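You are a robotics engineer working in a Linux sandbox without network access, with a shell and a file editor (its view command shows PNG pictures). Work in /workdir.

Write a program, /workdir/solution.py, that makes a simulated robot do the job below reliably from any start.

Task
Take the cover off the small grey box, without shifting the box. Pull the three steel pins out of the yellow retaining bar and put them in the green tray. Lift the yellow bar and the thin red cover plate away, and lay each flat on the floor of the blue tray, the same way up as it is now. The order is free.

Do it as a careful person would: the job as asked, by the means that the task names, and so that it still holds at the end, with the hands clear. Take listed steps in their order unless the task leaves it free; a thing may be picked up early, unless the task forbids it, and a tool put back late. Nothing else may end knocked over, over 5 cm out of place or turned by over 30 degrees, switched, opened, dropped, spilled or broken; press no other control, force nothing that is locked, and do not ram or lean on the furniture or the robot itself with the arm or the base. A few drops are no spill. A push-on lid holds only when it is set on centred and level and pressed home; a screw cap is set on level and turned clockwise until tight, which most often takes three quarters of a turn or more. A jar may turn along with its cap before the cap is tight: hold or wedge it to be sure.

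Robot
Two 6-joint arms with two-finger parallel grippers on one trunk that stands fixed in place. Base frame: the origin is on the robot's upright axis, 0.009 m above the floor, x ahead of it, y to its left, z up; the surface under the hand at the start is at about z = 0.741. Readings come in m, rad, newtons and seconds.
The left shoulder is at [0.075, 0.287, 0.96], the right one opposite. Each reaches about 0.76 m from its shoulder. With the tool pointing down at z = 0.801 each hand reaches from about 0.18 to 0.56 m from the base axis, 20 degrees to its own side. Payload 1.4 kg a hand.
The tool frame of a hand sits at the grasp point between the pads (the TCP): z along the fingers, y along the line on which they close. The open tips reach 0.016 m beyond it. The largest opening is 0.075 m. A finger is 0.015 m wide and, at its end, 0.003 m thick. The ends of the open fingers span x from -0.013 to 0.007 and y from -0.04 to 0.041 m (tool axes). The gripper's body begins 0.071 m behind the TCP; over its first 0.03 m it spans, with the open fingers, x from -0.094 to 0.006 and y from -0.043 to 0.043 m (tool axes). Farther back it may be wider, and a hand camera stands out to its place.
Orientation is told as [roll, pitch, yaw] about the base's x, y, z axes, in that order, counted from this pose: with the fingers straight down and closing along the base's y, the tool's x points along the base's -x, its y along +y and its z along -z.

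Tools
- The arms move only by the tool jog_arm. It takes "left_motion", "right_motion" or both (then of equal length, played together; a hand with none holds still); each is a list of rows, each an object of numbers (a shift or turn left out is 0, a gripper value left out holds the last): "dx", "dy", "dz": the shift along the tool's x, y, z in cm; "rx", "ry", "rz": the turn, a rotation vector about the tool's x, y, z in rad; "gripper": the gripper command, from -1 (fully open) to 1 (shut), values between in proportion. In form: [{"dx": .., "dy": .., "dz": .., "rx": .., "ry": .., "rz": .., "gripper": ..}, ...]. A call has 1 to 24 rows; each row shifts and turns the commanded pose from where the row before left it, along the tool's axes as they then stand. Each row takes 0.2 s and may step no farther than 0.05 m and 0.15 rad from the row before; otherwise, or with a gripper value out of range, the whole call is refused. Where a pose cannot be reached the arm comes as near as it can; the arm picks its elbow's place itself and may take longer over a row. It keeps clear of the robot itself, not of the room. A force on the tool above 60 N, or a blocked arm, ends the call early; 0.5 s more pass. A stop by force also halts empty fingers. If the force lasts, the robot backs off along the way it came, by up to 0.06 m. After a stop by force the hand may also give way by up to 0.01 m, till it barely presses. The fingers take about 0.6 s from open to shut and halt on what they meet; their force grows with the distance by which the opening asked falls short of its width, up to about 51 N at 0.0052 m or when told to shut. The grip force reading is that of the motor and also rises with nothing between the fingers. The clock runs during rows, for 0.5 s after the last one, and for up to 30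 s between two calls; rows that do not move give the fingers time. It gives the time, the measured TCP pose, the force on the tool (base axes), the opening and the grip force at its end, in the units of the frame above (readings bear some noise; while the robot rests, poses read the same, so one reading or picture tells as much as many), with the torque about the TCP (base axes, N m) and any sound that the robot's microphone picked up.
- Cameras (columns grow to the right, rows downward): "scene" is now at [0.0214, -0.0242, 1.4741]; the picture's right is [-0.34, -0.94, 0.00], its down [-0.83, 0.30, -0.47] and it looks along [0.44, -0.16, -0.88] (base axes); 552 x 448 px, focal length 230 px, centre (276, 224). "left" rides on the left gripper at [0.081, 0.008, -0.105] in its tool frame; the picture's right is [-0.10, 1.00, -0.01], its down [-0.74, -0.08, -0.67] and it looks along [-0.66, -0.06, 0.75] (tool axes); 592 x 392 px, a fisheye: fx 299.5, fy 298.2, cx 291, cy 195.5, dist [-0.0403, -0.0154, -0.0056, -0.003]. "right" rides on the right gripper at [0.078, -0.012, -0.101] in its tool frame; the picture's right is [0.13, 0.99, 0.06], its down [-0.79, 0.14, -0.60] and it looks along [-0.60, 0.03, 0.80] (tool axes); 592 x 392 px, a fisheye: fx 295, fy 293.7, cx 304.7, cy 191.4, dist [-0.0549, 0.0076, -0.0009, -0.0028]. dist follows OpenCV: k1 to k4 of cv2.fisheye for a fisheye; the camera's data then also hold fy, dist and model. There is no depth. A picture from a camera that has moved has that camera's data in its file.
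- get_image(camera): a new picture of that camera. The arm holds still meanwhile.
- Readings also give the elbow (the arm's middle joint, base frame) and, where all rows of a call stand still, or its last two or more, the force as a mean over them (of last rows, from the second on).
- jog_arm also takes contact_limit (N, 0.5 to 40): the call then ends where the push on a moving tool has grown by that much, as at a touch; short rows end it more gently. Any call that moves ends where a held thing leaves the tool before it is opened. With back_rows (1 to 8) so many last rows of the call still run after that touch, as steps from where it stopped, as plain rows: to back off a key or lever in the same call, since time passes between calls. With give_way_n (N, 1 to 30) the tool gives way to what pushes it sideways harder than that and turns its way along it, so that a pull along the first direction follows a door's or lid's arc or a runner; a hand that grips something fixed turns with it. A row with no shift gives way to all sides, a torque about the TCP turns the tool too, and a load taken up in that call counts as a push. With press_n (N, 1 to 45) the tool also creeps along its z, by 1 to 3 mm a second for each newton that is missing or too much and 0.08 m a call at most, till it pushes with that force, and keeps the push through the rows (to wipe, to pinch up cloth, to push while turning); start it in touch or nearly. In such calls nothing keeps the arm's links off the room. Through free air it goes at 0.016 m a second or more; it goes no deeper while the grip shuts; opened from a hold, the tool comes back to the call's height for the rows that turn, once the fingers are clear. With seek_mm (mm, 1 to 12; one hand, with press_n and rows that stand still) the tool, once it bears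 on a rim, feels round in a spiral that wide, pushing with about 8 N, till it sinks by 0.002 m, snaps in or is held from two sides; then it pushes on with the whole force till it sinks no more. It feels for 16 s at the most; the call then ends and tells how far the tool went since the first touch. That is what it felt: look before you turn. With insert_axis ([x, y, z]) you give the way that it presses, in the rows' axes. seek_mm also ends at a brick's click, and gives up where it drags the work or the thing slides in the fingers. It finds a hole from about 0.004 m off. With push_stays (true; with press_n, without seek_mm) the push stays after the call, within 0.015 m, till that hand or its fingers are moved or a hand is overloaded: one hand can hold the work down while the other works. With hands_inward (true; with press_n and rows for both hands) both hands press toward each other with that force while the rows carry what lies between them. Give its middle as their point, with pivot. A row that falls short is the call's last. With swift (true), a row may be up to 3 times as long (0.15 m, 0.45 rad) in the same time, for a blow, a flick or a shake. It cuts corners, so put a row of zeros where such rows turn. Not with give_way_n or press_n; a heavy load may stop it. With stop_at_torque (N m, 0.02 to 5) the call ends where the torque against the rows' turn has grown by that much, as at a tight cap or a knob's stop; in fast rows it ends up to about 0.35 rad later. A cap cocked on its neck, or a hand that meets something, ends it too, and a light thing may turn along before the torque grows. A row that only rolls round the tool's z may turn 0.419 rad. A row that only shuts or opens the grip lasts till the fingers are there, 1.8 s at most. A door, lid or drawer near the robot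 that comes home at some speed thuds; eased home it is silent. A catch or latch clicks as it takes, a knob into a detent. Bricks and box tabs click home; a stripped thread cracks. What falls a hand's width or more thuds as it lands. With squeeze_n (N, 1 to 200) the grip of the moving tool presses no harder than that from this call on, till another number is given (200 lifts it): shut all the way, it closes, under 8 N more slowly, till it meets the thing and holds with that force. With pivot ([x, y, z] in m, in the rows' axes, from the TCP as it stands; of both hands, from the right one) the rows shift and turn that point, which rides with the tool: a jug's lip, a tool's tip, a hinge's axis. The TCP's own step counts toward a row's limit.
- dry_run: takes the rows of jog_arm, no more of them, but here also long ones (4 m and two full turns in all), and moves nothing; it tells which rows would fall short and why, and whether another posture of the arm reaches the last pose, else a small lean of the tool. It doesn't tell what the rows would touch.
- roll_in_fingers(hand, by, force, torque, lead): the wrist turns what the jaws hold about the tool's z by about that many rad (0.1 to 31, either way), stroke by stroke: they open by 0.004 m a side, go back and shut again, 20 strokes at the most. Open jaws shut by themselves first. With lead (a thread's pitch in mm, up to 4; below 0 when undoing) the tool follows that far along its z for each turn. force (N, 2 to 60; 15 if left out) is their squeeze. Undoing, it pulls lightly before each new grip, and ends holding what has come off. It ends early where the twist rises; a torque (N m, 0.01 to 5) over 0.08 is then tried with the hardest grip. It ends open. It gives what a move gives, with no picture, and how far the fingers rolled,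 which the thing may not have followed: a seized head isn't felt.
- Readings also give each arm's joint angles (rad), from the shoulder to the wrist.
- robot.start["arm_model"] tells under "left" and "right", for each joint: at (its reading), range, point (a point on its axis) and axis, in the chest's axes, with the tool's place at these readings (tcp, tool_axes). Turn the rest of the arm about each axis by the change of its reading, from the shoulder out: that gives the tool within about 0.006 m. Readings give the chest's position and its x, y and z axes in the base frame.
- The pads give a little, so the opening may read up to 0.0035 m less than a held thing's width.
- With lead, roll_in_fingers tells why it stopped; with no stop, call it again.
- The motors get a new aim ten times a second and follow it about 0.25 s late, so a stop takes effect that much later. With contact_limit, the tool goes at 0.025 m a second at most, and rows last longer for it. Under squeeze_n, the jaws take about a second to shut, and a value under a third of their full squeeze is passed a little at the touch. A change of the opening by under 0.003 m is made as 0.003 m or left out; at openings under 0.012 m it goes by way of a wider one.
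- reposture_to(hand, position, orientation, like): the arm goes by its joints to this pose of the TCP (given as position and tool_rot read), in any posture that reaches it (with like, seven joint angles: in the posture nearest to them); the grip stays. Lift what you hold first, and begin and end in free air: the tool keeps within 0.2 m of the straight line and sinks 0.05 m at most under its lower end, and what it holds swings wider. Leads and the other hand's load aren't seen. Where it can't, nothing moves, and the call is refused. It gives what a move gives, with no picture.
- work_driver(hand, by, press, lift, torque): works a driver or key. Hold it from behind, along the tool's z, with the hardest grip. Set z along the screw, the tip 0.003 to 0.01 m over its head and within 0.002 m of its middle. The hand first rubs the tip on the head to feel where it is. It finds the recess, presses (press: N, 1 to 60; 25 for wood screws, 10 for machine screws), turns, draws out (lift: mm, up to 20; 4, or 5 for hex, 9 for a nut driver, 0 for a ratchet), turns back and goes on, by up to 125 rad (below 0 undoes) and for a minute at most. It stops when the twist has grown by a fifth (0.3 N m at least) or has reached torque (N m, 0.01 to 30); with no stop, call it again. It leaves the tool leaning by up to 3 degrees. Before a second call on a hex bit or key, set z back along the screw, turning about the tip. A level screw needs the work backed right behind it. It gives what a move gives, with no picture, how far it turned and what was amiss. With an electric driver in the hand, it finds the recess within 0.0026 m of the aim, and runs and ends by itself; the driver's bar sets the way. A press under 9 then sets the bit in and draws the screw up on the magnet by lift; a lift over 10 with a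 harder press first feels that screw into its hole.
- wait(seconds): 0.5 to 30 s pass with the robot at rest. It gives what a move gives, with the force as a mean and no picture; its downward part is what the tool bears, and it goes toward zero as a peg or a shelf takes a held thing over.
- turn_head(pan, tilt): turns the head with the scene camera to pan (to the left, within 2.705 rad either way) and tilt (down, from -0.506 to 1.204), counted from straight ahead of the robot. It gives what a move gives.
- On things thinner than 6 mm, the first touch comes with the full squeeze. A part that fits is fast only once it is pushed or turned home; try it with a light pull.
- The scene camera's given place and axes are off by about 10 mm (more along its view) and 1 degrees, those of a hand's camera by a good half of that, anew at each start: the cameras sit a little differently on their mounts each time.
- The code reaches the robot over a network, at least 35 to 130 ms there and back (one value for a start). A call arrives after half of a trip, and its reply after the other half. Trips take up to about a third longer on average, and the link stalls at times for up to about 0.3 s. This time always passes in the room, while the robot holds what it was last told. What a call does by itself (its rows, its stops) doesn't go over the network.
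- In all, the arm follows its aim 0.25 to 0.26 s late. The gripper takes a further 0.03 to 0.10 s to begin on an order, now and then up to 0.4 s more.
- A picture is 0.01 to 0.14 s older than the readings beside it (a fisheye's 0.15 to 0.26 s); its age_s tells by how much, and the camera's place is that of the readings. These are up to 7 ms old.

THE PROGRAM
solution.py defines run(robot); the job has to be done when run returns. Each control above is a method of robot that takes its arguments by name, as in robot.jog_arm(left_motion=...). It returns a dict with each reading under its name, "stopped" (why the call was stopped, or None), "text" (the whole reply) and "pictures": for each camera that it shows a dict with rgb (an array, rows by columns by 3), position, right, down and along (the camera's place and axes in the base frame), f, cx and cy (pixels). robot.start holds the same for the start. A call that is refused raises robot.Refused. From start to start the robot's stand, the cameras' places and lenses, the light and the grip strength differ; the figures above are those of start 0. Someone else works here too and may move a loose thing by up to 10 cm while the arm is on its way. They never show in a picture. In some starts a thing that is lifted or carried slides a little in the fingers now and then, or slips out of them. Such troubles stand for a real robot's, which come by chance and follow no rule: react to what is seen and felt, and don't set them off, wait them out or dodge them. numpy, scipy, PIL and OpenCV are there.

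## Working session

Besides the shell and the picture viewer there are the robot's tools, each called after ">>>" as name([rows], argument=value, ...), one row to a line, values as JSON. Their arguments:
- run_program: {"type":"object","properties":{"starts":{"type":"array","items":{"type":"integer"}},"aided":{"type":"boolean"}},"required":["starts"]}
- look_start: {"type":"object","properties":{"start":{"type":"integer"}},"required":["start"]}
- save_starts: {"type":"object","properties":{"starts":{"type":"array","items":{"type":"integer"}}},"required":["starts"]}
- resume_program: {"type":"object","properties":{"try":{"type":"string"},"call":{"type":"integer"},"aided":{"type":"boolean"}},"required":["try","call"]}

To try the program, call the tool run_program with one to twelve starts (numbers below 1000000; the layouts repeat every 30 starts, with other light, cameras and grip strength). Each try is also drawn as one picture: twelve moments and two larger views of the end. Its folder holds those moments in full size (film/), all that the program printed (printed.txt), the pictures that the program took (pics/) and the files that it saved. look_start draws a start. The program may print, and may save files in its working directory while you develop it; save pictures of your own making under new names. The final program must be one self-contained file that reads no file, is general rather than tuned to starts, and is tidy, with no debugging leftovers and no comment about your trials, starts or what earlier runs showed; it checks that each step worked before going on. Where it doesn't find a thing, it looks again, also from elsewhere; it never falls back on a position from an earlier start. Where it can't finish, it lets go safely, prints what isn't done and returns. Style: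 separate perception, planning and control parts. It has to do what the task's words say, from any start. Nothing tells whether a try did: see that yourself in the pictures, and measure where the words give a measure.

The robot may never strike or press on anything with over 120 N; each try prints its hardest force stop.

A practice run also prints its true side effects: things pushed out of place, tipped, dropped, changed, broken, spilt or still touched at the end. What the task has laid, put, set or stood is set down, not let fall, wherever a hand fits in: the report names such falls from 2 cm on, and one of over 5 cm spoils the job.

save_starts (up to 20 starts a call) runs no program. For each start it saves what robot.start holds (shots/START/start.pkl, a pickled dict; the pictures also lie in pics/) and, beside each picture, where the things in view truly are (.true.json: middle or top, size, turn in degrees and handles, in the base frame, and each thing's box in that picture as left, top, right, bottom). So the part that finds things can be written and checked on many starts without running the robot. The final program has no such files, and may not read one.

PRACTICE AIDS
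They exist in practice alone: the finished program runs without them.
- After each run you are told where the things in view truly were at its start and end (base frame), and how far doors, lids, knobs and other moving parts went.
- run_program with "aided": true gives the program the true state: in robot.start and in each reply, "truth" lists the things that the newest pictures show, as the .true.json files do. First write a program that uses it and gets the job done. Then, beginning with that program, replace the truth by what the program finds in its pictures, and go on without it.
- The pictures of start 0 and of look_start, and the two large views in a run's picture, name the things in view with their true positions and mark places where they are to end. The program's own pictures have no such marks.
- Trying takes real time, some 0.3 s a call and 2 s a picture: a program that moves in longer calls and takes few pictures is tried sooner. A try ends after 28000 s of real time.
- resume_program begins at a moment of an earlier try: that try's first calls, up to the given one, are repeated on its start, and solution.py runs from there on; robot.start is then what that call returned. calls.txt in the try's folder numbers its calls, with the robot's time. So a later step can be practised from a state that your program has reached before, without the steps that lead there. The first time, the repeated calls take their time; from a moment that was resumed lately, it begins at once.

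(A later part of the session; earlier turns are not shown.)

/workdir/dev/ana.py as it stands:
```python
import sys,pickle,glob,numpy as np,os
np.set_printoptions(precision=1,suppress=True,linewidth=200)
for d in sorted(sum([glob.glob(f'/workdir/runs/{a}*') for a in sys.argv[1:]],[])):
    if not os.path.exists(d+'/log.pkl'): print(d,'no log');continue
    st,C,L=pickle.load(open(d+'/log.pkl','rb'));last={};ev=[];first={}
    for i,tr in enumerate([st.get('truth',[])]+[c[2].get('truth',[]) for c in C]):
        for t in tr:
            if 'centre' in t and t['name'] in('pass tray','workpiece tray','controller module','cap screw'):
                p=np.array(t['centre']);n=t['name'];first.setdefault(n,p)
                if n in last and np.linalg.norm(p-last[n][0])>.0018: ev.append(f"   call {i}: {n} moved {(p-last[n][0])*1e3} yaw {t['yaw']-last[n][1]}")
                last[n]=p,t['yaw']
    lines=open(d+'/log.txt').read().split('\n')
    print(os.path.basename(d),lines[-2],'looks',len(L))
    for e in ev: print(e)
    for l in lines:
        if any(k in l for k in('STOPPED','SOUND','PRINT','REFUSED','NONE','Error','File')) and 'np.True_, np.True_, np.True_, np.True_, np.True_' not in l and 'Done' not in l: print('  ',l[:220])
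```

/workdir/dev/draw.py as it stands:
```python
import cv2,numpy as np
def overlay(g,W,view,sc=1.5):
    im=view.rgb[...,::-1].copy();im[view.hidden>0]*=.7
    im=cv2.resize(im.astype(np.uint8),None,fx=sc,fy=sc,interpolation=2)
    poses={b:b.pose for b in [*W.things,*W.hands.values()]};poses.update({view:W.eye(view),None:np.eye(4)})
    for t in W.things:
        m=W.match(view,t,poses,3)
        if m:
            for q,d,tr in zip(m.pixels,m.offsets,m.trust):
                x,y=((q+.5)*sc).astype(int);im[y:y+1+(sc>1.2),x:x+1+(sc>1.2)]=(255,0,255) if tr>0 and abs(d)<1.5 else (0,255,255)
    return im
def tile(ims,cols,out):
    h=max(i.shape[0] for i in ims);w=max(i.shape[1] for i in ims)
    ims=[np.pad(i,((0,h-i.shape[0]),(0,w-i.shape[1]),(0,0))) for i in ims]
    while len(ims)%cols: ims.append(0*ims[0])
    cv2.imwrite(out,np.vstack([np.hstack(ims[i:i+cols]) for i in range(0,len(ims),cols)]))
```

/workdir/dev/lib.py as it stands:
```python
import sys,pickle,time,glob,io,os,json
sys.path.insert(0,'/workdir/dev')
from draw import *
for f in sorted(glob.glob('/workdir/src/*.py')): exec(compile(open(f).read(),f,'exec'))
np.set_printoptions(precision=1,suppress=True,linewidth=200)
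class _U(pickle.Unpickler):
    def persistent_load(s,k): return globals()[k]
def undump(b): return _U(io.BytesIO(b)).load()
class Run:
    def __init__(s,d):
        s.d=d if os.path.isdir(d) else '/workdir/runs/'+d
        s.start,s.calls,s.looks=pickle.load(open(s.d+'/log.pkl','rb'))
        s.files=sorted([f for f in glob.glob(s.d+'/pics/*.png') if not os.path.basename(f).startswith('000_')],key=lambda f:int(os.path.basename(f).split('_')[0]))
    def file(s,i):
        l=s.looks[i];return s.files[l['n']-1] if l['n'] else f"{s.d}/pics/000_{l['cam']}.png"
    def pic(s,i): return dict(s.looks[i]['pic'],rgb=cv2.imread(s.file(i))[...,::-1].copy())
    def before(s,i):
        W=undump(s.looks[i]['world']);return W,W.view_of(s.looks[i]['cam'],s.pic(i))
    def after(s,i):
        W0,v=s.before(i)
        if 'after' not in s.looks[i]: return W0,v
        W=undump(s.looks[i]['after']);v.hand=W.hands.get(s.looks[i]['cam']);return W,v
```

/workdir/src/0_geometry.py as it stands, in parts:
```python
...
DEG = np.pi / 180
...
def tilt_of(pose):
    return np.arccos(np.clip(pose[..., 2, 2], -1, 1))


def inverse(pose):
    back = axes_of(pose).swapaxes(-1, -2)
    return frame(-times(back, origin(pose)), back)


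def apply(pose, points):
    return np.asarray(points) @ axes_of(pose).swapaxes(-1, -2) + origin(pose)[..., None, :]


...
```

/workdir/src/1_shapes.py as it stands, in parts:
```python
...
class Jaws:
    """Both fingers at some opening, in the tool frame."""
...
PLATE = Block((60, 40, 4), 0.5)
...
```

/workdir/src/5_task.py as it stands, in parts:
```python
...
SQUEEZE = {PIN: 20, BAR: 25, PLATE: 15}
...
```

>>> run_program(starts=[14,15,16,17,18,19,20,21,22,23,24,25], aided=true)

```text
start 14: the program ran to its end; ended at 300 s after 198 calls; force stops 0; side effects: none; picture: runs/013_start14/film.png
truly, at the start (base frame, m): dowel pin middle [0.522, -0.01, 0.831], turned -138.0 degrees; pass tray top [0.393, 0.048, 0.749], turned -48.0 degrees; dowel pin holder middle [0.481, -0.048, 0.817], turned -138.0 degrees; workpiece tray top [0.589, -0.166, 0.749], turned -138.0 degrees; blank plate middle [0.481, -0.048, 0.807], turned -138.0 degrees; controller module middle [0.481, -0.048, 0.775], turned -48.0 degrees; pass tray middle [0.393, 0.048, 0.758], turned -48.0 degrees; workpiece tray middle [0.589, -0.166, 0.752], turned -138.0 degrees; cap screw middle [0.63, 0.188, 0.752], turned 168.0 degrees
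truly, at the end (base frame, m): dowel pin middle [0.424, 0.065, 0.767], turned -138.0 degrees; pass tray top [0.393, 0.048, 0.749], turned -47.0 degrees; dowel pin middle [0.388, 0.067, 0.767], turned -137.0 degrees; dowel pin middle [0.376, 0.031, 0.767], turned -139.0 degrees; dowel pin holder middle [0.584, -0.172, 0.757], turned 177.0 degrees; workpiece tray top [0.589, -0.166, 0.749], turned -138.0 degrees; blank plate middle [0.591, -0.116, 0.751], turned -137.0 degrees; controller module middle [0.481, -0.048, 0.775], turned -48.0 degrees; pass tray middle [0.393, 0.048, 0.758], turned -47.0 degrees; workpiece tray middle [0.589, -0.166, 0.752], turned -138.0 degrees
Done [-8.2 -2.1 -1.  14.8  6.8  8.1]

start 15: the program ran to its end; ended at 293 s after 188 calls; force stops 0; side effects: none; picture: runs/013_start15/film.png
truly, at the start (base frame, m): dowel pin middle [0.514, 0.025, 0.839], turned -95.0 degrees; pass tray top [0.379, -0.02, 0.757], turned -5.0 degrees; dowel pin middle [0.509, -0.031, 0.839], turned -95.0 degrees; dowel pin middle [0.504, -0.087, 0.839], turned -95.0 degrees; dowel pin holder middle [0.509, -0.031, 0.825], turned -95.0 degrees; workpiece tray top [0.668, -0.044, 0.757], turned -95.0 degrees; blank plate middle [0.509, -0.031, 0.815], turned -95.0 degrees; controller module middle [0.509, -0.031, 0.783], turned -5.0 degrees; pass tray middle [0.379, -0.02, 0.766], turned -5.0 degrees; cap screw middle [0.466, 0.157, 0.76], turned -56.0 degrees; workpiece tray middle [0.668, -0.044, 0.76], turned -95.0 degrees
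truly, at the end (base frame, m): dowel pin middle [0.382, 0.012, 0.775], turned -96.0 degrees; pass tray top [0.379, -0.02, 0.757], turned -5.0 degrees; dowel pin middle [0.402, -0.021, 0.775], turned -95.0 degrees; dowel pin middle [0.377, -0.044, 0.775], turned -93.0 degrees; dowel pin holder middle [0.668, -0.05, 0.765], turned -139.0 degrees; workpiece tray top [0.668, -0.044, 0.757], turned -95.0 degrees; blank plate middle [0.639, -0.013, 0.759], turned -140.0 degrees; controller module middle [0.509, -0.031, 0.783], turned -5.0 degrees; cap screw middle [0.466, 0.157, 0.76], turned -56.0 degrees; pass tray middle [0.379, -0.02, 0.766], turned -5.0 degrees
Done [-10.6   3.9  -4.6  15.2   4.3   4.2]

start 16: the program ran to its end; ended at 286 s after 188 calls; force stops 0; side effects: blank red is still touched; picture: runs/013_start16/film.png
truly, at the start (base frame, m): pass tray top [0.398, 0.098, 0.763], turned -39.0 degrees; dowel pin middle [0.499, 0.017, 0.845], turned -129.0 degrees; dowel pin middle [0.464, -0.027, 0.845], turned -129.0 degrees; dowel pin holder middle [0.499, 0.017, 0.831], turned -129.0 degrees; workpiece tray top [0.624, -0.083, 0.763], turned -129.0 degrees; blank plate middle [0.499, 0.017, 0.821], turned -129.0 degrees; controller module middle [0.499, 0.017, 0.789], turned -39.0 degrees; pass tray middle [0.398, 0.098, 0.771], turned -39.0 degrees; cap screw middle [0.643, 0.254, 0.766], turned -70.0 degrees; workpiece tray middle [0.624, -0.083, 0.766], turned -129.0 degrees
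truly, at the end (base frame, m): dowel pin middle [0.413, 0.118, 0.781], turned -129.0 degrees; pass tray top [0.398, 0.098, 0.763], turned -39.0 degrees; dowel pin middle [0.384, 0.108, 0.781], turned -159.0 degrees; dowel pin middle [0.381, 0.074, 0.781], turned -129.0 degrees; dowel pin holder middle [0.632, -0.088, 0.771], turned -159.0 degrees; workpiece tray top [0.624, -0.083, 0.763], turned -129.0 degrees; blank plate middle [0.497, 0.016, 0.826], turned -128.0 degrees; controller module middle [0.499, 0.017, 0.789], turned -39.0 degrees; pass tray middle [0.398, 0.098, 0.771], turned -39.0 degrees; workpiece tray middle [0.624, -0.083, 0.766], turned -129.0 degrees; cap screw middle [0.643, 0.254, 0.766], turned -70.0 degrees
Traceback (most recent call last):
  File "solution.py", line 1288, in run
    try: _real_run(R())
         ~~~~~~~~~^^^^^
  File "solution.py", line 1222, in run
    Job(robot).work()
    ~~~~~~~~~~~~~~~^^
  File "solution.py", line 1204, in work
    self.place(part, plan.width)
    ~~~~~~~~~~^^^^^^^^^^^^^^^^^^
  File "solution.py", line 1184, in place
    self.travel(goal(18 * MM), 12 * MM)
                ~~~~^^^^^^^^^
  File "solution.py", line 1182, in goal
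    return raised(tray.pose @ plan.spot @ inverse(part.relative), height)
                              ^^^^^^^^^
AttributeError: 'NoneType' object has no attribute 'spot'

start 17: the program ran to its end; ended at 281 s after 181 calls; force stops 0; side effects: none; picture: runs/013_start17/film.png
truly, at the start (base frame, m): dowel pin middle [0.519, 0.031, 0.827], turned -136.0 degrees; pass tray top [0.388, 0.084, 0.745], turned -46.0 degrees; dowel pin middle [0.479, -0.009, 0.827], turned -136.0 degrees; dowel pin middle [0.438, -0.048, 0.827], turned -136.0 degrees; dowel pin holder middle [0.479, -0.009, 0.813], turned -136.0 degrees; workpiece tray top [0.59, -0.123, 0.745], turned -136.0 degrees; blank plate middle [0.479, -0.009, 0.803], turned -136.0 degrees; controller module middle [0.479, -0.009, 0.771], turned -46.0 degrees; pass tray middle [0.388, 0.084, 0.754], turned -46.0 degrees; workpiece tray middle [0.59, -0.123, 0.748], turned -136.0 degrees; cap screw middle [0.615, 0.196, 0.749], turned -153.0 degrees
truly, at the end (base frame, m): dowel pin middle [0.411, 0.108, 0.763], turned -136.0 degrees; pass tray top [0.388, 0.084, 0.745], turned -46.0 degrees; dowel pin middle [0.337, 0.068, 0.763], turned -136.0 degrees; dowel pin middle [0.372, 0.068, 0.763], turned -136.0 degrees; dowel pin holder middle [0.591, -0.123, 0.753], turned -176.0 degrees; workpiece tray top [0.59, -0.123, 0.745], turned -136.0 degrees; blank plate middle [0.588, -0.174, 0.747], turned -151.0 degrees; controller module middle [0.479, -0.009, 0.771], turned -46.0 degrees; pass tray middle [0.388, 0.084, 0.754], turned -46.0 degrees; cap screw middle [0.615, 0.196, 0.749], turned -153.0 degrees
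Done [-10.2   3.4  -5.4  15.4   5.4   6.9]

start 18: the program ran to its end; ended at 295 s after 199 calls; force stops 0; side effects: none; picture: runs/013_start18/film.png
truly, at the start (base frame, m): dowel pin middle [0.541, 0.016, 0.829], turned -136.0 degrees; pass tray top [0.411, 0.072, 0.747], turned -46.0 degrees; dowel pin middle [0.46, -0.061, 0.829], turned -136.0 degrees; dowel pin holder middle [0.501, -0.022, 0.815], turned -136.0 degrees; workpiece tray top [0.611, -0.138, 0.747], turned -136.0 degrees; blank plate middle [0.501, -0.022, 0.805], turned -136.0 degrees; controller module middle [0.501, -0.022, 0.773], turned -46.0 degrees; pass tray middle [0.411, 0.072, 0.755], turned -46.0 degrees; cap screw middle [0.584, 0.223, 0.75], turned -90.0 degrees; workpiece tray middle [0.611, -0.138, 0.75], turned -136.0 degrees
truly, at the end (base frame, m): dowel pin middle [0.434, 0.095, 0.765], turned -136.0 degrees; pass tray top [0.411, 0.072, 0.747], turned -46.0 degrees; dowel pin middle [0.359, 0.057, 0.765], turned -137.0 degrees; dowel pin middle [0.4, 0.062, 0.765], turned -105.0 degrees; dowel pin holder middle [0.609, -0.135, 0.755], turned -176.0 degrees; workpiece tray top [0.611, -0.138, 0.747], turned -136.0 degrees; blank plate middle [0.614, -0.184, 0.749], turned -151.0 degrees; controller module middle [0.501, -0.022, 0.773], turned -46.0 degrees; pass tray middle [0.411, 0.072, 0.755], turned -46.0 degrees; cap screw middle [0.584, 0.223, 0.75], turned -90.0 degrees
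Done [-6.6 -0.8 -3.  16.   5.8  5.2]

start 19: the program ran to its end; ended at 308 s after 208 calls; force stops 0; side effects: none; picture: runs/013_start19/film.png
truly, at the start (base frame, m): dowel pin middle [0.49, 0.062, 0.84], turned -130.0 degrees; pass tray top [0.355, 0.103, 0.758], turned -40.0 degrees; dowel pin middle [0.454, 0.019, 0.84], turned -130.0 degrees; dowel pin middle [0.418, -0.024, 0.84], turned -130.0 degrees; dowel pin holder middle [0.454, 0.019, 0.826], turned -130.0 degrees; workpiece tray top [0.576, -0.084, 0.758], turned -130.0 degrees; blank plate middle [0.454, 0.019, 0.816], turned -130.0 degrees; controller module middle [0.454, 0.019, 0.784], turned -40.0 degrees; pass tray middle [0.355, 0.103, 0.767], turned -40.0 degrees; workpiece tray middle [0.576, -0.084, 0.761], turned -130.0 degrees; cap screw middle [0.588, 0.258, 0.761], turned -150.0 degrees
truly, at the end (base frame, m): dowel pin middle [0.377, 0.129, 0.776], turned -130.0 degrees; pass tray top [0.355, 0.103, 0.758], turned -40.0 degrees; dowel pin middle [0.311, 0.089, 0.776], turned -133.0 degrees; dowel pin middle [0.345, 0.09, 0.776], turned -130.0 degrees; dowel pin holder middle [0.579, -0.083, 0.766], turned -170.0 degrees; workpiece tray top [0.576, -0.084, 0.758], turned -130.0 degrees; blank plate middle [0.579, -0.134, 0.76], turned -145.0 degrees; controller module middle [0.454, 0.019, 0.784], turned -40.0 degrees; pass tray middle [0.355, 0.103, 0.767], turned -40.0 degrees; cap screw middle [0.588, 0.258, 0.761], turned -150.0 degrees
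Done [-5.4 -4.9 -0.9 14.8  6.   6.8]

start 20: the program ran to its end; ended at 290 s after 190 calls; force stops 0; side effects: none; picture: runs/013_start20/film.png
truly, at the start (base frame, m): pass tray top [0.422, 0.12, 0.759], turned -48.0 degrees; dowel pin middle [0.469, -0.014, 0.841], turned -138.0 degrees; dowel pin holder middle [0.51, 0.024, 0.827], turned -138.0 degrees; workpiece tray top [0.618, -0.094, 0.759], turned -138.0 degrees; blank plate middle [0.51, 0.024, 0.817], turned -138.0 degrees; controller module middle [0.51, 0.024, 0.785], turned -48.0 degrees; pass tray middle [0.422, 0.12, 0.767], turned -48.0 degrees; workpiece tray middle [0.618, -0.094, 0.762], turned -138.0 degrees; cap screw middle [0.642, 0.287, 0.762], turned -123.0 degrees
truly, at the end (base frame, m): dowel pin middle [0.446, 0.144, 0.777], turned -138.0 degrees; pass tray top [0.422, 0.12, 0.759], turned -48.0 degrees; dowel pin middle [0.403, 0.069, 0.777], turned -107.0 degrees; dowel pin middle [0.405, 0.104, 0.777], turned -138.0 degrees; dowel pin holder middle [0.618, -0.094, 0.767], turned -168.0 degrees; workpiece tray top [0.618, -0.094, 0.759], turned -138.0 degrees; blank plate middle [0.622, -0.141, 0.761], turned -152.0 degrees; controller module middle [0.51, 0.024, 0.785], turned -48.0 degrees; pass tray middle [0.422, 0.12, 0.767], turned -48.0 degrees; cap screw middle [0.642, 0.287, 0.762], turned -123.0 degrees
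Done [-9.  -3.3 -0.2 16.3  5.5  5.4]

start 21: the program ran to its end; ended at 269 s after 178 calls; force stops 0; side effects: none; picture: runs/013_start21/film.png
truly, at the start (base frame, m): dowel pin middle [0.527, 0.047, 0.843], turned -131.0 degrees; pass tray top [0.392, 0.091, 0.761], turned -41.0 degrees; dowel pin middle [0.49, 0.005, 0.843], turned -131.0 degrees; dowel pin holder middle [0.49, 0.005, 0.829], turned -131.0 degrees; workpiece tray top [0.61, -0.1, 0.761], turned -131.0 degrees; blank plate middle [0.49, 0.005, 0.819], turned -131.0 degrees; controller module middle [0.49, 0.005, 0.787], turned -41.0 degrees; pass tray middle [0.392, 0.091, 0.77], turned -41.0 degrees; workpiece tray middle [0.61, -0.1, 0.764], turned -131.0 degrees; cap screw middle [0.604, 0.157, 0.765], turned -163.0 degrees
truly, at the end (base frame, m): dowel pin middle [0.409, 0.11, 0.779], turned -132.0 degrees; pass tray top [0.392, 0.091, 0.761], turned -41.0 degrees; dowel pin middle [0.375, 0.108, 0.779], turned -132.0 degrees; dowel pin middle [0.372, 0.068, 0.779], turned -131.0 degrees; dowel pin holder middle [0.608, -0.104, 0.769], turned -176.0 degrees; workpiece tray top [0.61, -0.1, 0.761], turned -131.0 degrees; blank plate middle [0.606, -0.051, 0.763], turned -131.0 degrees; controller module middle [0.489, 0.006, 0.787], turned -41.0 degrees; pass tray middle [0.392, 0.091, 0.77], turned -41.0 degrees; cap screw middle [0.604, 0.157, 0.765], turned -163.0 degrees
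Done [-7.6 -2.8  0.2 14.6  7.1  8.4]

start 22: the program ran to its end; ended at 287 s after 179 calls; force stops 0; side effects: none; picture: runs/013_start22/film.png
truly, at the start (base frame, m): pass tray top [0.391, 0.05, 0.762], turned -47.0 degrees; dowel pin middle [0.479, -0.046, 0.844], turned -137.0 degrees; dowel pin middle [0.438, -0.084, 0.844], turned -137.0 degrees; dowel pin holder middle [0.479, -0.046, 0.83], turned -137.0 degrees; workpiece tray top [0.587, -0.164, 0.762], turned -137.0 degrees; blank plate middle [0.479, -0.046, 0.82], turned -137.0 degrees; controller module middle [0.479, -0.046, 0.788], turned -47.0 degrees; pass tray middle [0.391, 0.05, 0.77], turned -47.0 degrees; cap screw middle [0.533, 0.179, 0.765], turned 178.0 degrees; workpiece tray middle [0.587, -0.164, 0.765], turned -137.0 degrees
truly, at the end (base frame, m): dowel pin middle [0.409, 0.067, 0.78], turned -138.0 degrees; pass tray top [0.391, 0.05, 0.762], turned -47.0 degrees; dowel pin middle [0.408, 0.033, 0.78], turned -168.0 degrees; dowel pin middle [0.373, 0.033, 0.78], turned -136.0 degrees; dowel pin holder middle [0.585, -0.167, 0.77], turned 178.0 degrees; workpiece tray top [0.587, -0.164, 0.762], turned -137.0 degrees; blank plate middle [0.588, -0.114, 0.764], turned -137.0 degrees; controller module middle [0.479, -0.046, 0.788], turned -47.0 degrees; cap screw middle [0.533, 0.179, 0.765], turned 178.0 degrees; pass tray middle [0.391, 0.05, 0.77], turned -47.0 degrees; workpiece tray middle [0.587, -0.164, 0.765], turned -137.0 degrees
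Done [-12.   -2.6   3.7  14.1   4.    5.5]

start 23: the program ran to its end; ended at 287 s after 193 calls; force stops 0; side effects: none; picture: runs/013_start23/film.png
truly, at the start (base frame, m): dowel pin middle [0.521, 0.037, 0.836], turned -95.0 degrees; pass tray top [0.387, -0.008, 0.754], turned -5.0 degrees; dowel pin middle [0.512, -0.075, 0.836], turned -95.0 degrees; dowel pin holder middle [0.516, -0.019, 0.822], turned -95.0 degrees; workpiece tray top [0.676, -0.032, 0.754], turned -95.0 degrees; blank plate middle [0.516, -0.019, 0.812], turned -95.0 degrees; controller module middle [0.516, -0.019, 0.78], turned -5.0 degrees; pass tray middle [0.387, -0.008, 0.762], turned -5.0 degrees; cap screw middle [0.441, 0.225, 0.757], turned -138.0 degrees; workpiece tray middle [0.676, -0.032, 0.757], turned -95.0 degrees
truly, at the end (base frame, m): dowel pin middle [0.396, 0.023, 0.772], turned -95.0 degrees; pass tray top [0.387, -0.008, 0.754], turned -5.0 degrees; dowel pin middle [0.411, -0.009, 0.772], turned -94.0 degrees; dowel pin middle [0.382, -0.027, 0.772], turned -91.0 degrees; dowel pin holder middle [0.677, -0.037, 0.762], turned -140.0 degrees; workpiece tray top [0.676, -0.032, 0.754], turned -95.0 degrees; blank plate middle [0.653, 0.006, 0.756], turned -139.0 degrees; controller module middle [0.516, -0.019, 0.78], turned -5.0 degrees; cap screw middle [0.441, 0.225, 0.757], turned -138.0 degrees; pass tray middle [0.387, -0.008, 0.762], turned -5.0 degrees
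Done [  1.  -12.9   1.9  12.5   8.2   8.2]

start 24: the program ran to its end; ended at 290 s after 188 calls; force stops 0; side effects: none; picture: runs/013_start24/film.png
truly, at the start (base frame, m): dowel pin middle [0.518, 0.073, 0.84], turned -129.0 degrees; pass tray top [0.381, 0.111, 0.758], turned -39.0 degrees; dowel pin middle [0.483, 0.03, 0.84], turned -129.0 degrees; dowel pin middle [0.448, -0.014, 0.84], turned -129.0 degrees; dowel pin holder middle [0.483, 0.03, 0.826], turned -129.0 degrees; workpiece tray top [0.608, -0.07, 0.758], turned -129.0 degrees; blank plate middle [0.483, 0.03, 0.816], turned -129.0 degrees; controller module middle [0.483, 0.03, 0.784], turned -39.0 degrees; pass tray middle [0.381, 0.111, 0.767], turned -39.0 degrees; workpiece tray middle [0.608, -0.07, 0.761], turned -129.0 degrees; cap screw middle [0.528, 0.255, 0.762], turned -87.0 degrees
truly, at the end (base frame, m): dowel pin middle [0.411, 0.13, 0.776], turned -129.0 degrees; pass tray top [0.381, 0.111, 0.758], turned -39.0 degrees; dowel pin middle [0.374, 0.129, 0.776], turned -99.0 degrees; dowel pin middle [0.366, 0.095, 0.776], turned -130.0 degrees; dowel pin holder middle [0.605, -0.071, 0.766], turned -159.0 degrees; workpiece tray top [0.608, -0.07, 0.758], turned -129.0 degrees; blank plate middle [0.606, -0.106, 0.76], turned -157.0 degrees; controller module middle [0.483, 0.03, 0.784], turned -39.0 degrees; cap screw middle [0.528, 0.255, 0.762], turned -87.0 degrees; pass tray middle [0.381, 0.111, 0.767], turned -39.0 degrees
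stopped in row 20 (right hand): the held thing left the tool; the commanded pose is now the measured one
Not done [-9.2  2.5 -2.7 14.2  9.7 10.1]

start 25: the program ran to its end; ended at 280 s after 184 calls; force stops 0; side effects: none; picture: runs/013_start25/film.png
truly, at the start (base frame, m): dowel pin middle [0.545, 0.031, 0.841], turned -136.0 degrees; pass tray top [0.414, 0.086, 0.759], turned -46.0 degrees; dowel pin middle [0.504, -0.008, 0.841], turned -136.0 degrees; dowel pin middle [0.464, -0.046, 0.841], turned -136.0 degrees; dowel pin holder middle [0.504, -0.008, 0.827], turned -136.0 degrees; workpiece tray top [0.615, -0.123, 0.759], turned -136.0 degrees; blank plate middle [0.504, -0.008, 0.817], turned -136.0 degrees; controller module middle [0.504, -0.008, 0.785], turned -46.0 degrees; pass tray middle [0.414, 0.086, 0.768], turned -46.0 degrees; workpiece tray middle [0.615, -0.123, 0.762], turned -136.0 degrees; cap screw middle [0.644, 0.182, 0.763], turned 168.0 degrees
truly, at the end (base frame, m): dowel pin middle [0.431, 0.103, 0.777], turned -136.0 degrees; pass tray top [0.414, 0.086, 0.759], turned -46.0 degrees; dowel pin middle [0.419, 0.07, 0.777], turned -166.0 degrees; dowel pin middle [0.387, 0.07, 0.777], turned -133.0 degrees; dowel pin holder middle [0.612, -0.128, 0.767], turned 179.0 degrees; workpiece tray top [0.615, -0.123, 0.759], turned -136.0 degrees; blank plate middle [0.615, -0.074, 0.761], turned -136.0 degrees; controller module middle [0.504, -0.008, 0.785], turned -46.0 degrees; pass tray middle [0.414, 0.086, 0.768], turned -46.0 degrees
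Done [-8.3  2.1 -2.9 14.3  6.3  5.9]
```

```bash
cd /workdir; python3 dev/ana.py 013; cat > dev/tips.py <<'E'
import sys; sys.path.insert(0,'/workdir/dev')
from lib import *
for d in sorted(sum([glob.glob(f'/workdir/runs/{a}*') for a in sys.argv[1:]],[])):
    R=Run(d)
    for j,l in enumerate(R.looks):
        if l['n'] and R.calls[l['call']-2][1].get('squeeze_n')==SQUEEZE[PLATE] and 'after' in l:
            o=[]
            for k in (j-1,j):
                W=undump(R.looks[k]['after']);h=W.hands['right']
                if W.plate.known: o+=[apply(inverse(W.plate.pose)@h.pose,Jaws.PAD+s*.02*Y)[:,2].min()*1e3+2 for s in(1,-1)]
            b=[t['centre'] for k in R.looks[:j+3] for t in k['truth'] if t['name']=='controller module']
            print(d[14:],'tips before/after',np.array(o),'lean',round(180-tilt_of(h.pose)/DEG),'open',h.opening,'box moved',(np.array(b[-1])-b[0])*1e3 if b else '')
E
OMP_NUM_THREADS=1 python3 dev/tips.py 013
```

```text
013_start14 [198 t300] cpu 18.36914138 looks 53
013_start15 [188 t293] cpu 15.069128138 looks 51
013_start16 [188 t286] cpu 13.230689218 looks 47
   [188 t286] plan_place red plate right NONE
   [188 t286] PRINT Traceback (most recent call last):
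     File "solution.py", line 1288, in run
     File "solution.py", line 1222, in run
     File "solution.py", line 1204, in work
     File "solution.py", line 1184, in place
     File "solution.py", line 1182, in goal
   AttributeError: 'NoneType' object has no attribute 'spot'
013_start17 [181 t281] cpu 17.688216373 looks 51
013_start18 [199 t294] cpu 18.305459911 looks 54
013_start19 [208 t308] cpu 18.979745921 looks 54
013_start20 [190 t290] cpu 15.307599009 looks 53
013_start21 [178 t269] cpu 14.50203317 looks 51
013_start22 [179 t287] cpu 17.67309405 looks 52
013_start23 [193 t287] cpu 16.371818612 looks 53
013_start24 [188 t290] cpu 16.857492995 looks 53
   [160 t244] STOPPED stopped in row 20 (right hand): the held thing left the tool; the commanded pose is now the measured one
   [161 t245] PRINT stopped in row 20 (right hand): the held thing left the tool; the commanded pose is now the measured one
   [188 t290] PRINT Not done [-9.2  2.5 -2.7 14.2  9.7 10.1]
013_start25 [184 t280] cpu 14.961510175 looks 53
013_start14 tips before/after [1.6 1.5 2.6 2.5] lean 25 open 0.0391 box moved [0. 0. 0.]
013_start15 tips before/after [1.5 1.6 1.3 1.3] lean 45 open 0.0392 box moved [0. 0. 0.]
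013_start16 tips before/after [1.5 1.5 1.8 1.9] lean 40 open 0.0392 box moved [0. 0. 0.]
013_start17 tips before/after [1.4 1.4 1.8 1.7] lean 20 open 0.0392 box moved [0. 0. 0.]
013_start18 tips before/after [1.2 1.3 1.9 2. ] lean 25 open 0.0391 box moved [0. 0. 0.]
013_start19 tips before/after [-0.5 -0.5  1.6  1.8] lean 20 open 0.0393 box moved [0. 0. 0.]
013_start20 tips before/after [1.9 2.  2.  1.9] lean 30 open 0.0392 box moved [0. 0. 0.]
013_start21 tips before/after [1.3 1.3 0.5 0.6] lean 35 open 0.0391 box moved [-1.  1.  0.]
013_start22 tips before/after [1.  1.1 0.5 0.7] lean 30 open 0.039 box moved [0. 0. 0.]
013_start23 tips before/after [1.9 2.  2.6 2.7] lean 45 open 0.039 box moved [0. 0. 0.]
013_start24 tips before/after [1.3 1.2 1.8 1.7] lean 30 open 0.039 box moved [0. 0. 0.]
013_start25 tips before/after [1.8 2.  1.5 1.6] lean 35 open 0.0392 box moved [0. 0. 0.]
```

```bash
cd /workdir && ls && wc -l src/*.py dev/*.py && cat build.sh && cat src/0_geometry.py src/1_shapes.py
```

```text
__pycache__
build.sh
dev
list.txt
mont.py
pics
runs
shots
solution.py
src
start0
t_f.py
t_fi.py
t_fi2.py
t_fi3.py
t_k.py
t_k2.py
t_list.py
t_list2.py
t_list3.py
t_m.py
t_p1.py
t_plan.py
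t_v1.py
t_v2.py
v
  182 src/0_geometry.py
  114 src/1_shapes.py
  478 src/2_perception.py
  206 src/3_planning.py
  120 src/4_control.py
  122 src/5_task.py
   16 dev/ana.py
   70 dev/base.py
   16 dev/draw.py
   47 dev/e1.py
   54 dev/e2.py
   50 dev/e3.py
   41 dev/e4.py
   22 dev/joints.py
   22 dev/lib.py
   71 dev/rec.py
   12 dev/show.py
   12 dev/tips.py
    6 dev/tr.py
   59 dev/vis.py
 1720 total
#!/bin/sh
cd /workdir; cat src/*.py > solution.py; [ "$1" = dev ] && cat dev/rec.py $2 >> solution.py; python3 -m py_compile solution.py && wc -l solution.py
"""Take the pins, the retaining bar and the cover plate off the grey box.

Perception fits the outlines of the known parts to every picture; one Kalman
filter holds the parts' poses together with the errors of the arms and cameras.
Planning picks grasps, set-down spots and paths that are within reach and clear
of everything.  Control steers the soft joints there.  The job repeats "look,
move the next part, check" until every part is seen where it belongs.

Poses are 4x4 matrices in metres, in the base frame lowered to the table top.
"""
from collections import namedtuple
from contextlib import suppress

import cv2
import numpy as np
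from scipy.spatial.transform import Rotation

# --------------------------------------------------------------------------
# Geometry
# --------------------------------------------------------------------------

MM = 0.001
DEG = np.pi / 180
X, Y, Z = np.eye(3)
TABLE_GUESS = 0.75 * Z  # the cameras find how far the robot stands off this
TOOL_DOWN = np.diag([-1.0, 1.0, -1.0])


def norm(v):
    return np.linalg.norm(v, axis=-1)


def unit(v):
    return v / (norm(v)[..., None] + 1e-12)


def dot(a, b):
    return (a * b).sum(-1)


def times(matrix, v):
    return (matrix @ np.asarray(v)[..., None])[..., 0]


def rotation(vector):
    vector = np.asarray(vector, float)
    return Rotation.from_rotvec(vector.reshape(-1, 3)).as_matrix().reshape(vector.shape + (3,))


def turn(axis, angle):
    return rotation(np.asarray(angle)[..., None] * axis)


def angle_about(axis, a, b):
    """The turn about the axis that takes direction a to direction b."""
    return np.arctan2(dot(np.cross(a, b), axis), dot(a, b) - dot(a, axis) * dot(b, axis))


def frame(position=(0, 0, 0), axes=np.eye(3)):
    position = np.asarray(position, float)
    pose = np.zeros(np.broadcast_shapes(position.shape[:-1], axes.shape[:-2]) + (4, 4))
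    pose[..., :3, :3], pose[..., :3, 3], pose[..., 3, 3] = axes, position, 1
    return pose


def origin(pose):
    return pose[..., :3, 3]


def axes_of(pose):
    return pose[..., :3, :3]


def yaw_of(pose):
    return np.arctan2(pose[..., 1, 0], pose[..., 0, 0])


def tilt_of(pose):
    return np.arccos(np.clip(pose[..., 2, 2], -1, 1))


def inverse(pose):
    back = axes_of(pose).swapaxes(-1, -2)
    return frame(-times(back, origin(pose)), back)


def apply(pose, points):
    return np.asarray(points) @ axes_of(pose).swapaxes(-1, -2) + origin(pose)[..., None, :]


def raised(pose, height):
    return frame(origin(pose) + np.asarray(height)[..., None] * Z, axes_of(pose))


def nudged(pose, change):
    """The pose shifted by change[:3] and turned about its own origin by change[3:]."""
    return frame(origin(pose) + change[..., :3], rotation(change[..., 3:]) @ axes_of(pose))


def difference(goal, pose):
    """The nudge that takes the pose to the goal."""
    relative = axes_of(goal) @ axes_of(pose).swapaxes(-1, -2)
    vector = Rotation.from_matrix(relative.reshape(-1, 3, 3)).as_rotvec()
    return np.concatenate([origin(goal) - origin(pose), vector.reshape(relative.shape[:-1])], -1)


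def line(start, goal, step, turn_step=0.1):
    """Evenly spaced poses after the start, up to and including the goal."""
    change = difference(goal, start)
    count = int(max(norm(change[:3]) / step, norm(change[3:]) / turn_step)) + 1
    return nudged(start, np.arange(1, count + 1)[:, None] / count * change)


def grid(*values):
    """Every combination of the values, one to a row."""
    return np.stack(np.meshgrid(*values, indexing="ij"), -1).reshape(-1, len(values))


def hand_axes(heading, lean):
    """Tool axes with level jaws and the fingers leaning from straight down toward a heading."""
    return turn(Z, heading) @ turn(-Y, lean) @ TOOL_DOWN


class Kinematics:
    """One arm: a base yaw, three parallel pitch joints and two wrist axes that cross."""

    def __init__(self, start, side):
        model = start["arm_model"][side]
        used = [i for i, axis in enumerate(model["axis"]) if any(axis)]
        chest = np.array(start["chest position"]) - TABLE_GUESS
        self.home, self.limits, points, axes = (
            np.array(model[key], float)[used] for key in ("at", "range", "point", "axis"))
        self.points, self.axes = points + chest, unit(axes)
        tool_axes = Rotation.from_matrix(np.transpose(model["tool_axes"])).as_matrix()
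        self.tool = frame(model["tcp"] + chest, tool_axes)
        self.shoulder = self.points[0]

    def forward(self, q):
        """The tool's pose, a point on each joint's axis, and those axes."""
        carried, points, axes = np.broadcast_to(np.eye(4), q.shape[:-1] + (4, 4)), [], []
        for i, (point, axis) in enumerate(zip(self.points, self.axes)):
            points.append(times(axes_of(carried), point) + origin(carried))
            axes.append(times(axes_of(carried), axis))
            swing = turn(axis, q[..., i] - self.home[i])
            carried = carried @ frame(point - times(swing, point), swing)
        return carried @ self.tool, np.stack(points, -2), np.stack(axes, -2)

    def jacobian(self, q):
        pose, points, axes = self.forward(q)
        shifts = np.cross(axes, origin(pose)[..., None, :] - points)
        return np.concatenate([shifts, axes], -1).swapaxes(-1, -2)

    def solve(self, pose):
        """Joint angles for the pose; beyond reach they are those of the stretched arm."""
        p, (yaw_axis, pitch_axis, _, _, side_axis, roll_axis) = self.points, self.axes
        crossing = p[5] + roll_axis * dot(p[4] - p[5], roll_axis)
        moved = pose @ inverse(self.tool)
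        wrist = times(axes_of(moved), crossing) + origin(moved) - p[0]
        yaw = angle_about(yaw_axis, crossing - p[0], wrist)
        unturn = turn(yaw_axis, -yaw)
        rest = unturn @ axes_of(moved)
        pointing = times(rest, roll_axis)
        side = np.arccos(dot(pitch_axis, roll_axis)) - np.arccos(np.clip(dot(pitch_axis, pointing), -1, 1))
        side = side * np.sign(dot(pitch_axis, np.cross(side_axis, roll_axis)))
        pitch = angle_about(pitch_axis, times(turn(side_axis, side), roll_axis), pointing)
        roll = angle_about(roll_axis, pitch_axis @ rest, times(turn(side_axis, -side), pitch_axis))

        upper, fore = p[2] - p[1], p[3] - p[2]
        reach = times(unturn, wrist) + p[0] - p[1] - times(turn(pitch_axis, pitch), crossing - p[3])
        cosine = (dot(reach, reach) - upper @ upper - fore @ fore) / (2 * norm(upper) * norm(fore))
        bend = angle_about(pitch_axis, upper, fore)
        elbow = np.sign(bend) * np.arccos(np.clip(cosine, -1, 1)) - bend
        lift = angle_about(pitch_axis, upper + times(turn(pitch_axis, elbow), fore), reach)
        q = self.home + np.stack([yaw, lift, elbow, pitch - lift - elbow, side, roll], -1)
        return (q + np.pi) % (2 * np.pi) - np.pi

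    def slack(self, q):
        """The least angle left to a joint limit or to a nearly straight elbow."""
        to_limits = np.minimum(q - self.limits[:, 0], self.limits[:, 1] - q).min(-1)
        return np.minimum(to_limits, (q[..., 2] - 0.3) / 4)


# --------------------------------------------------------------------------
# Shapes
# --------------------------------------------------------------------------

Outline = namedtuple("Outline", "points normals tangents edges")


def joined(pieces):
    """One outline from straight or curved pieces of (points, normals, tangents)."""
    columns = zip(*((*np.broadcast_arrays(*piece), np.full(len(piece[0]), i)) for i, piece in enumerate(pieces)))
    return Outline(*map(np.concatenate, columns))


def spread(half, step):
    count = int(np.clip(2 * half / step, 1, 60))
    return ((np.arange(count) + 0.5) / count * 2 - 1)[:, None] * half


class Block:
    """A box with rounded edges, its long side along x."""

    def __init__(self, size, bevel):
        self.half, self.bevel = np.array(size) * MM / 2, bevel * MM
        self.boxes = [(np.zeros(3), self.half)]

    def outline(self, eye, step):
        core, pieces = self.half - self.bevel, []
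        for along, a, b in ((X, Y, Z), (Y, Z, X), (Z, X, Y)):
            for first, second in ((a, b), (a, -b), (-a, b), (-a, -b)):
                middle = (first + second) * core
                normal = unit(np.cross(along, eye - middle))
                normal *= np.sign(normal @ (first + second))
                if normal @ first >= 0 and normal @ second >= 0:
                    pieces.append((middle + self.bevel * normal + spread(core @ along, step) * along, normal, along))
        return joined(pieces)

    def rim(self):
        """Points along all edges."""
        points = grid(*(np.linspace(-h, h, int(h / (9 * MM)) + 2) for h in self.half))
        return points[np.isclose(np.abs(points), self.half).sum(1) > 1]


class Tray(Block):
    WALL, FLOOR, LABEL = 5 * MM, 4 * MM, 42 * MM

    def __init__(self, size):
        super().__init__(size, 1)
        self.inside = self.half[:2] - self.WALL
        self.boxes = []
        for side, thickness in ((X, self.WALL), (-X, self.WALL), (Y, self.WALL), (-Y, self.WALL), (-Z, self.FLOOR)):
            self.boxes.append((side * (self.half - thickness / 2), np.where(side, thickness / 2, self.half)))

    def outline(self, eye, step):
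        """The outline without the middles of the lower edges, which a label may cover."""
        whole = super().outline(eye, step)
        low = whole.points[:, 2] < self.bevel - self.half[2]
        keep = ~low | (np.abs(dot(whole.points, whole.tangents)) > self.LABEL)
        return Outline(*(column[keep] for column in whole))


class Rod(Block):
    """A chamfered cylinder along z."""

    def outline(self, eye, step):
        radius, length = self.half[0], self.half[2] - self.bevel
        facing, width = np.arctan2(eye[1], eye[0]), np.arccos(min(1, radius / norm(eye[:2])))
        pieces = []
        for sign in (-1, 1):
            normal = turn(Z, facing + sign * width) @ X
            pieces.append((radius * normal + spread(length, step) * Z, normal, Z))
            in_view = sign * eye[2] > length
            span = np.pi - width if in_view else width
            out = turn(Z, facing + np.pi * in_view + spread(span, step / radius)[:, 0]) @ X
            points, tangents = radius * out + sign * length * Z, np.cross(Z, out)
            normals = unit(np.cross(tangents, eye - points))
            pieces.append((points, normals * np.sign(dot(normals, out + sign * Z))[:, None], tangents))
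        return joined(pieces)


class Jaws:
    """Both fingers at some opening, in the tool frame."""

    WIDEST = 75 * MM
    # One finger's rim as the hand camera sees it, with y counted from the pad.
    RIM = MM * np.array([
        [-38.7, 1.76, -25.25], [-27.39, 1.01, -12.53], [-15.98, 0.25, 0.27], [-3.35, 0.35, 14.86],
        [7.11, 0.3, 14.62], [8.59, 1.73, 13.54], [8.12, 2.95, 13.32], [8.27, 7.36, -11.94],
        [8.54, 7.8, -14.35], [8.59, 15.18, -32.06], [8.64, 20.61, -45.08]])
    ROOT = MM * np.array([[9, 25, -55], [9, 26, -75], [-30, 26, -100], [-70, 3, -100], [-70, 3, -60]])
    PAD = MM * np.array([(x, 0, 16 - up) for up in range(25) for x in range(-25, 8) if x > -2.6 - 0.88 * up])

    def __init__(self, opening):
        finger = np.vstack([self.RIM, self.ROOT]) + opening / 2 * Y
        self.fingers = [finger, finger * [1, -1, 1]]

    def outline(self, eye, step):
        pieces = []
        for finger, sign in zip(self.fingers, (1, -1)):
            for a, b in zip(finger, finger[1:len(self.RIM)]):
                normal = sign * unit(np.cross(eye - a, b - a))
                points = (a + b) / 2 + spread(norm(b - a) / 2, min(step, norm(b - a) / 3.5)) * unit(b - a)
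                pieces.append((points, normal, unit(b - a)))
        return joined(pieces)


BOX = Block((100, 45, 60), 3)
PLATE = Block((60, 40, 4), 0.5)
BAR = Block((137, 25, 16), 1)
PIN = Rod((10, 10, 36), 0.5)
GREEN_TRAY = Tray((150, 100, 25))
BLUE_TRAY = Tray((160, 150, 14))
PIN_SEATS = frame(MM * np.array([[-56, 0, 14], [56, 0, 14], [0, 0, 14]]))
```

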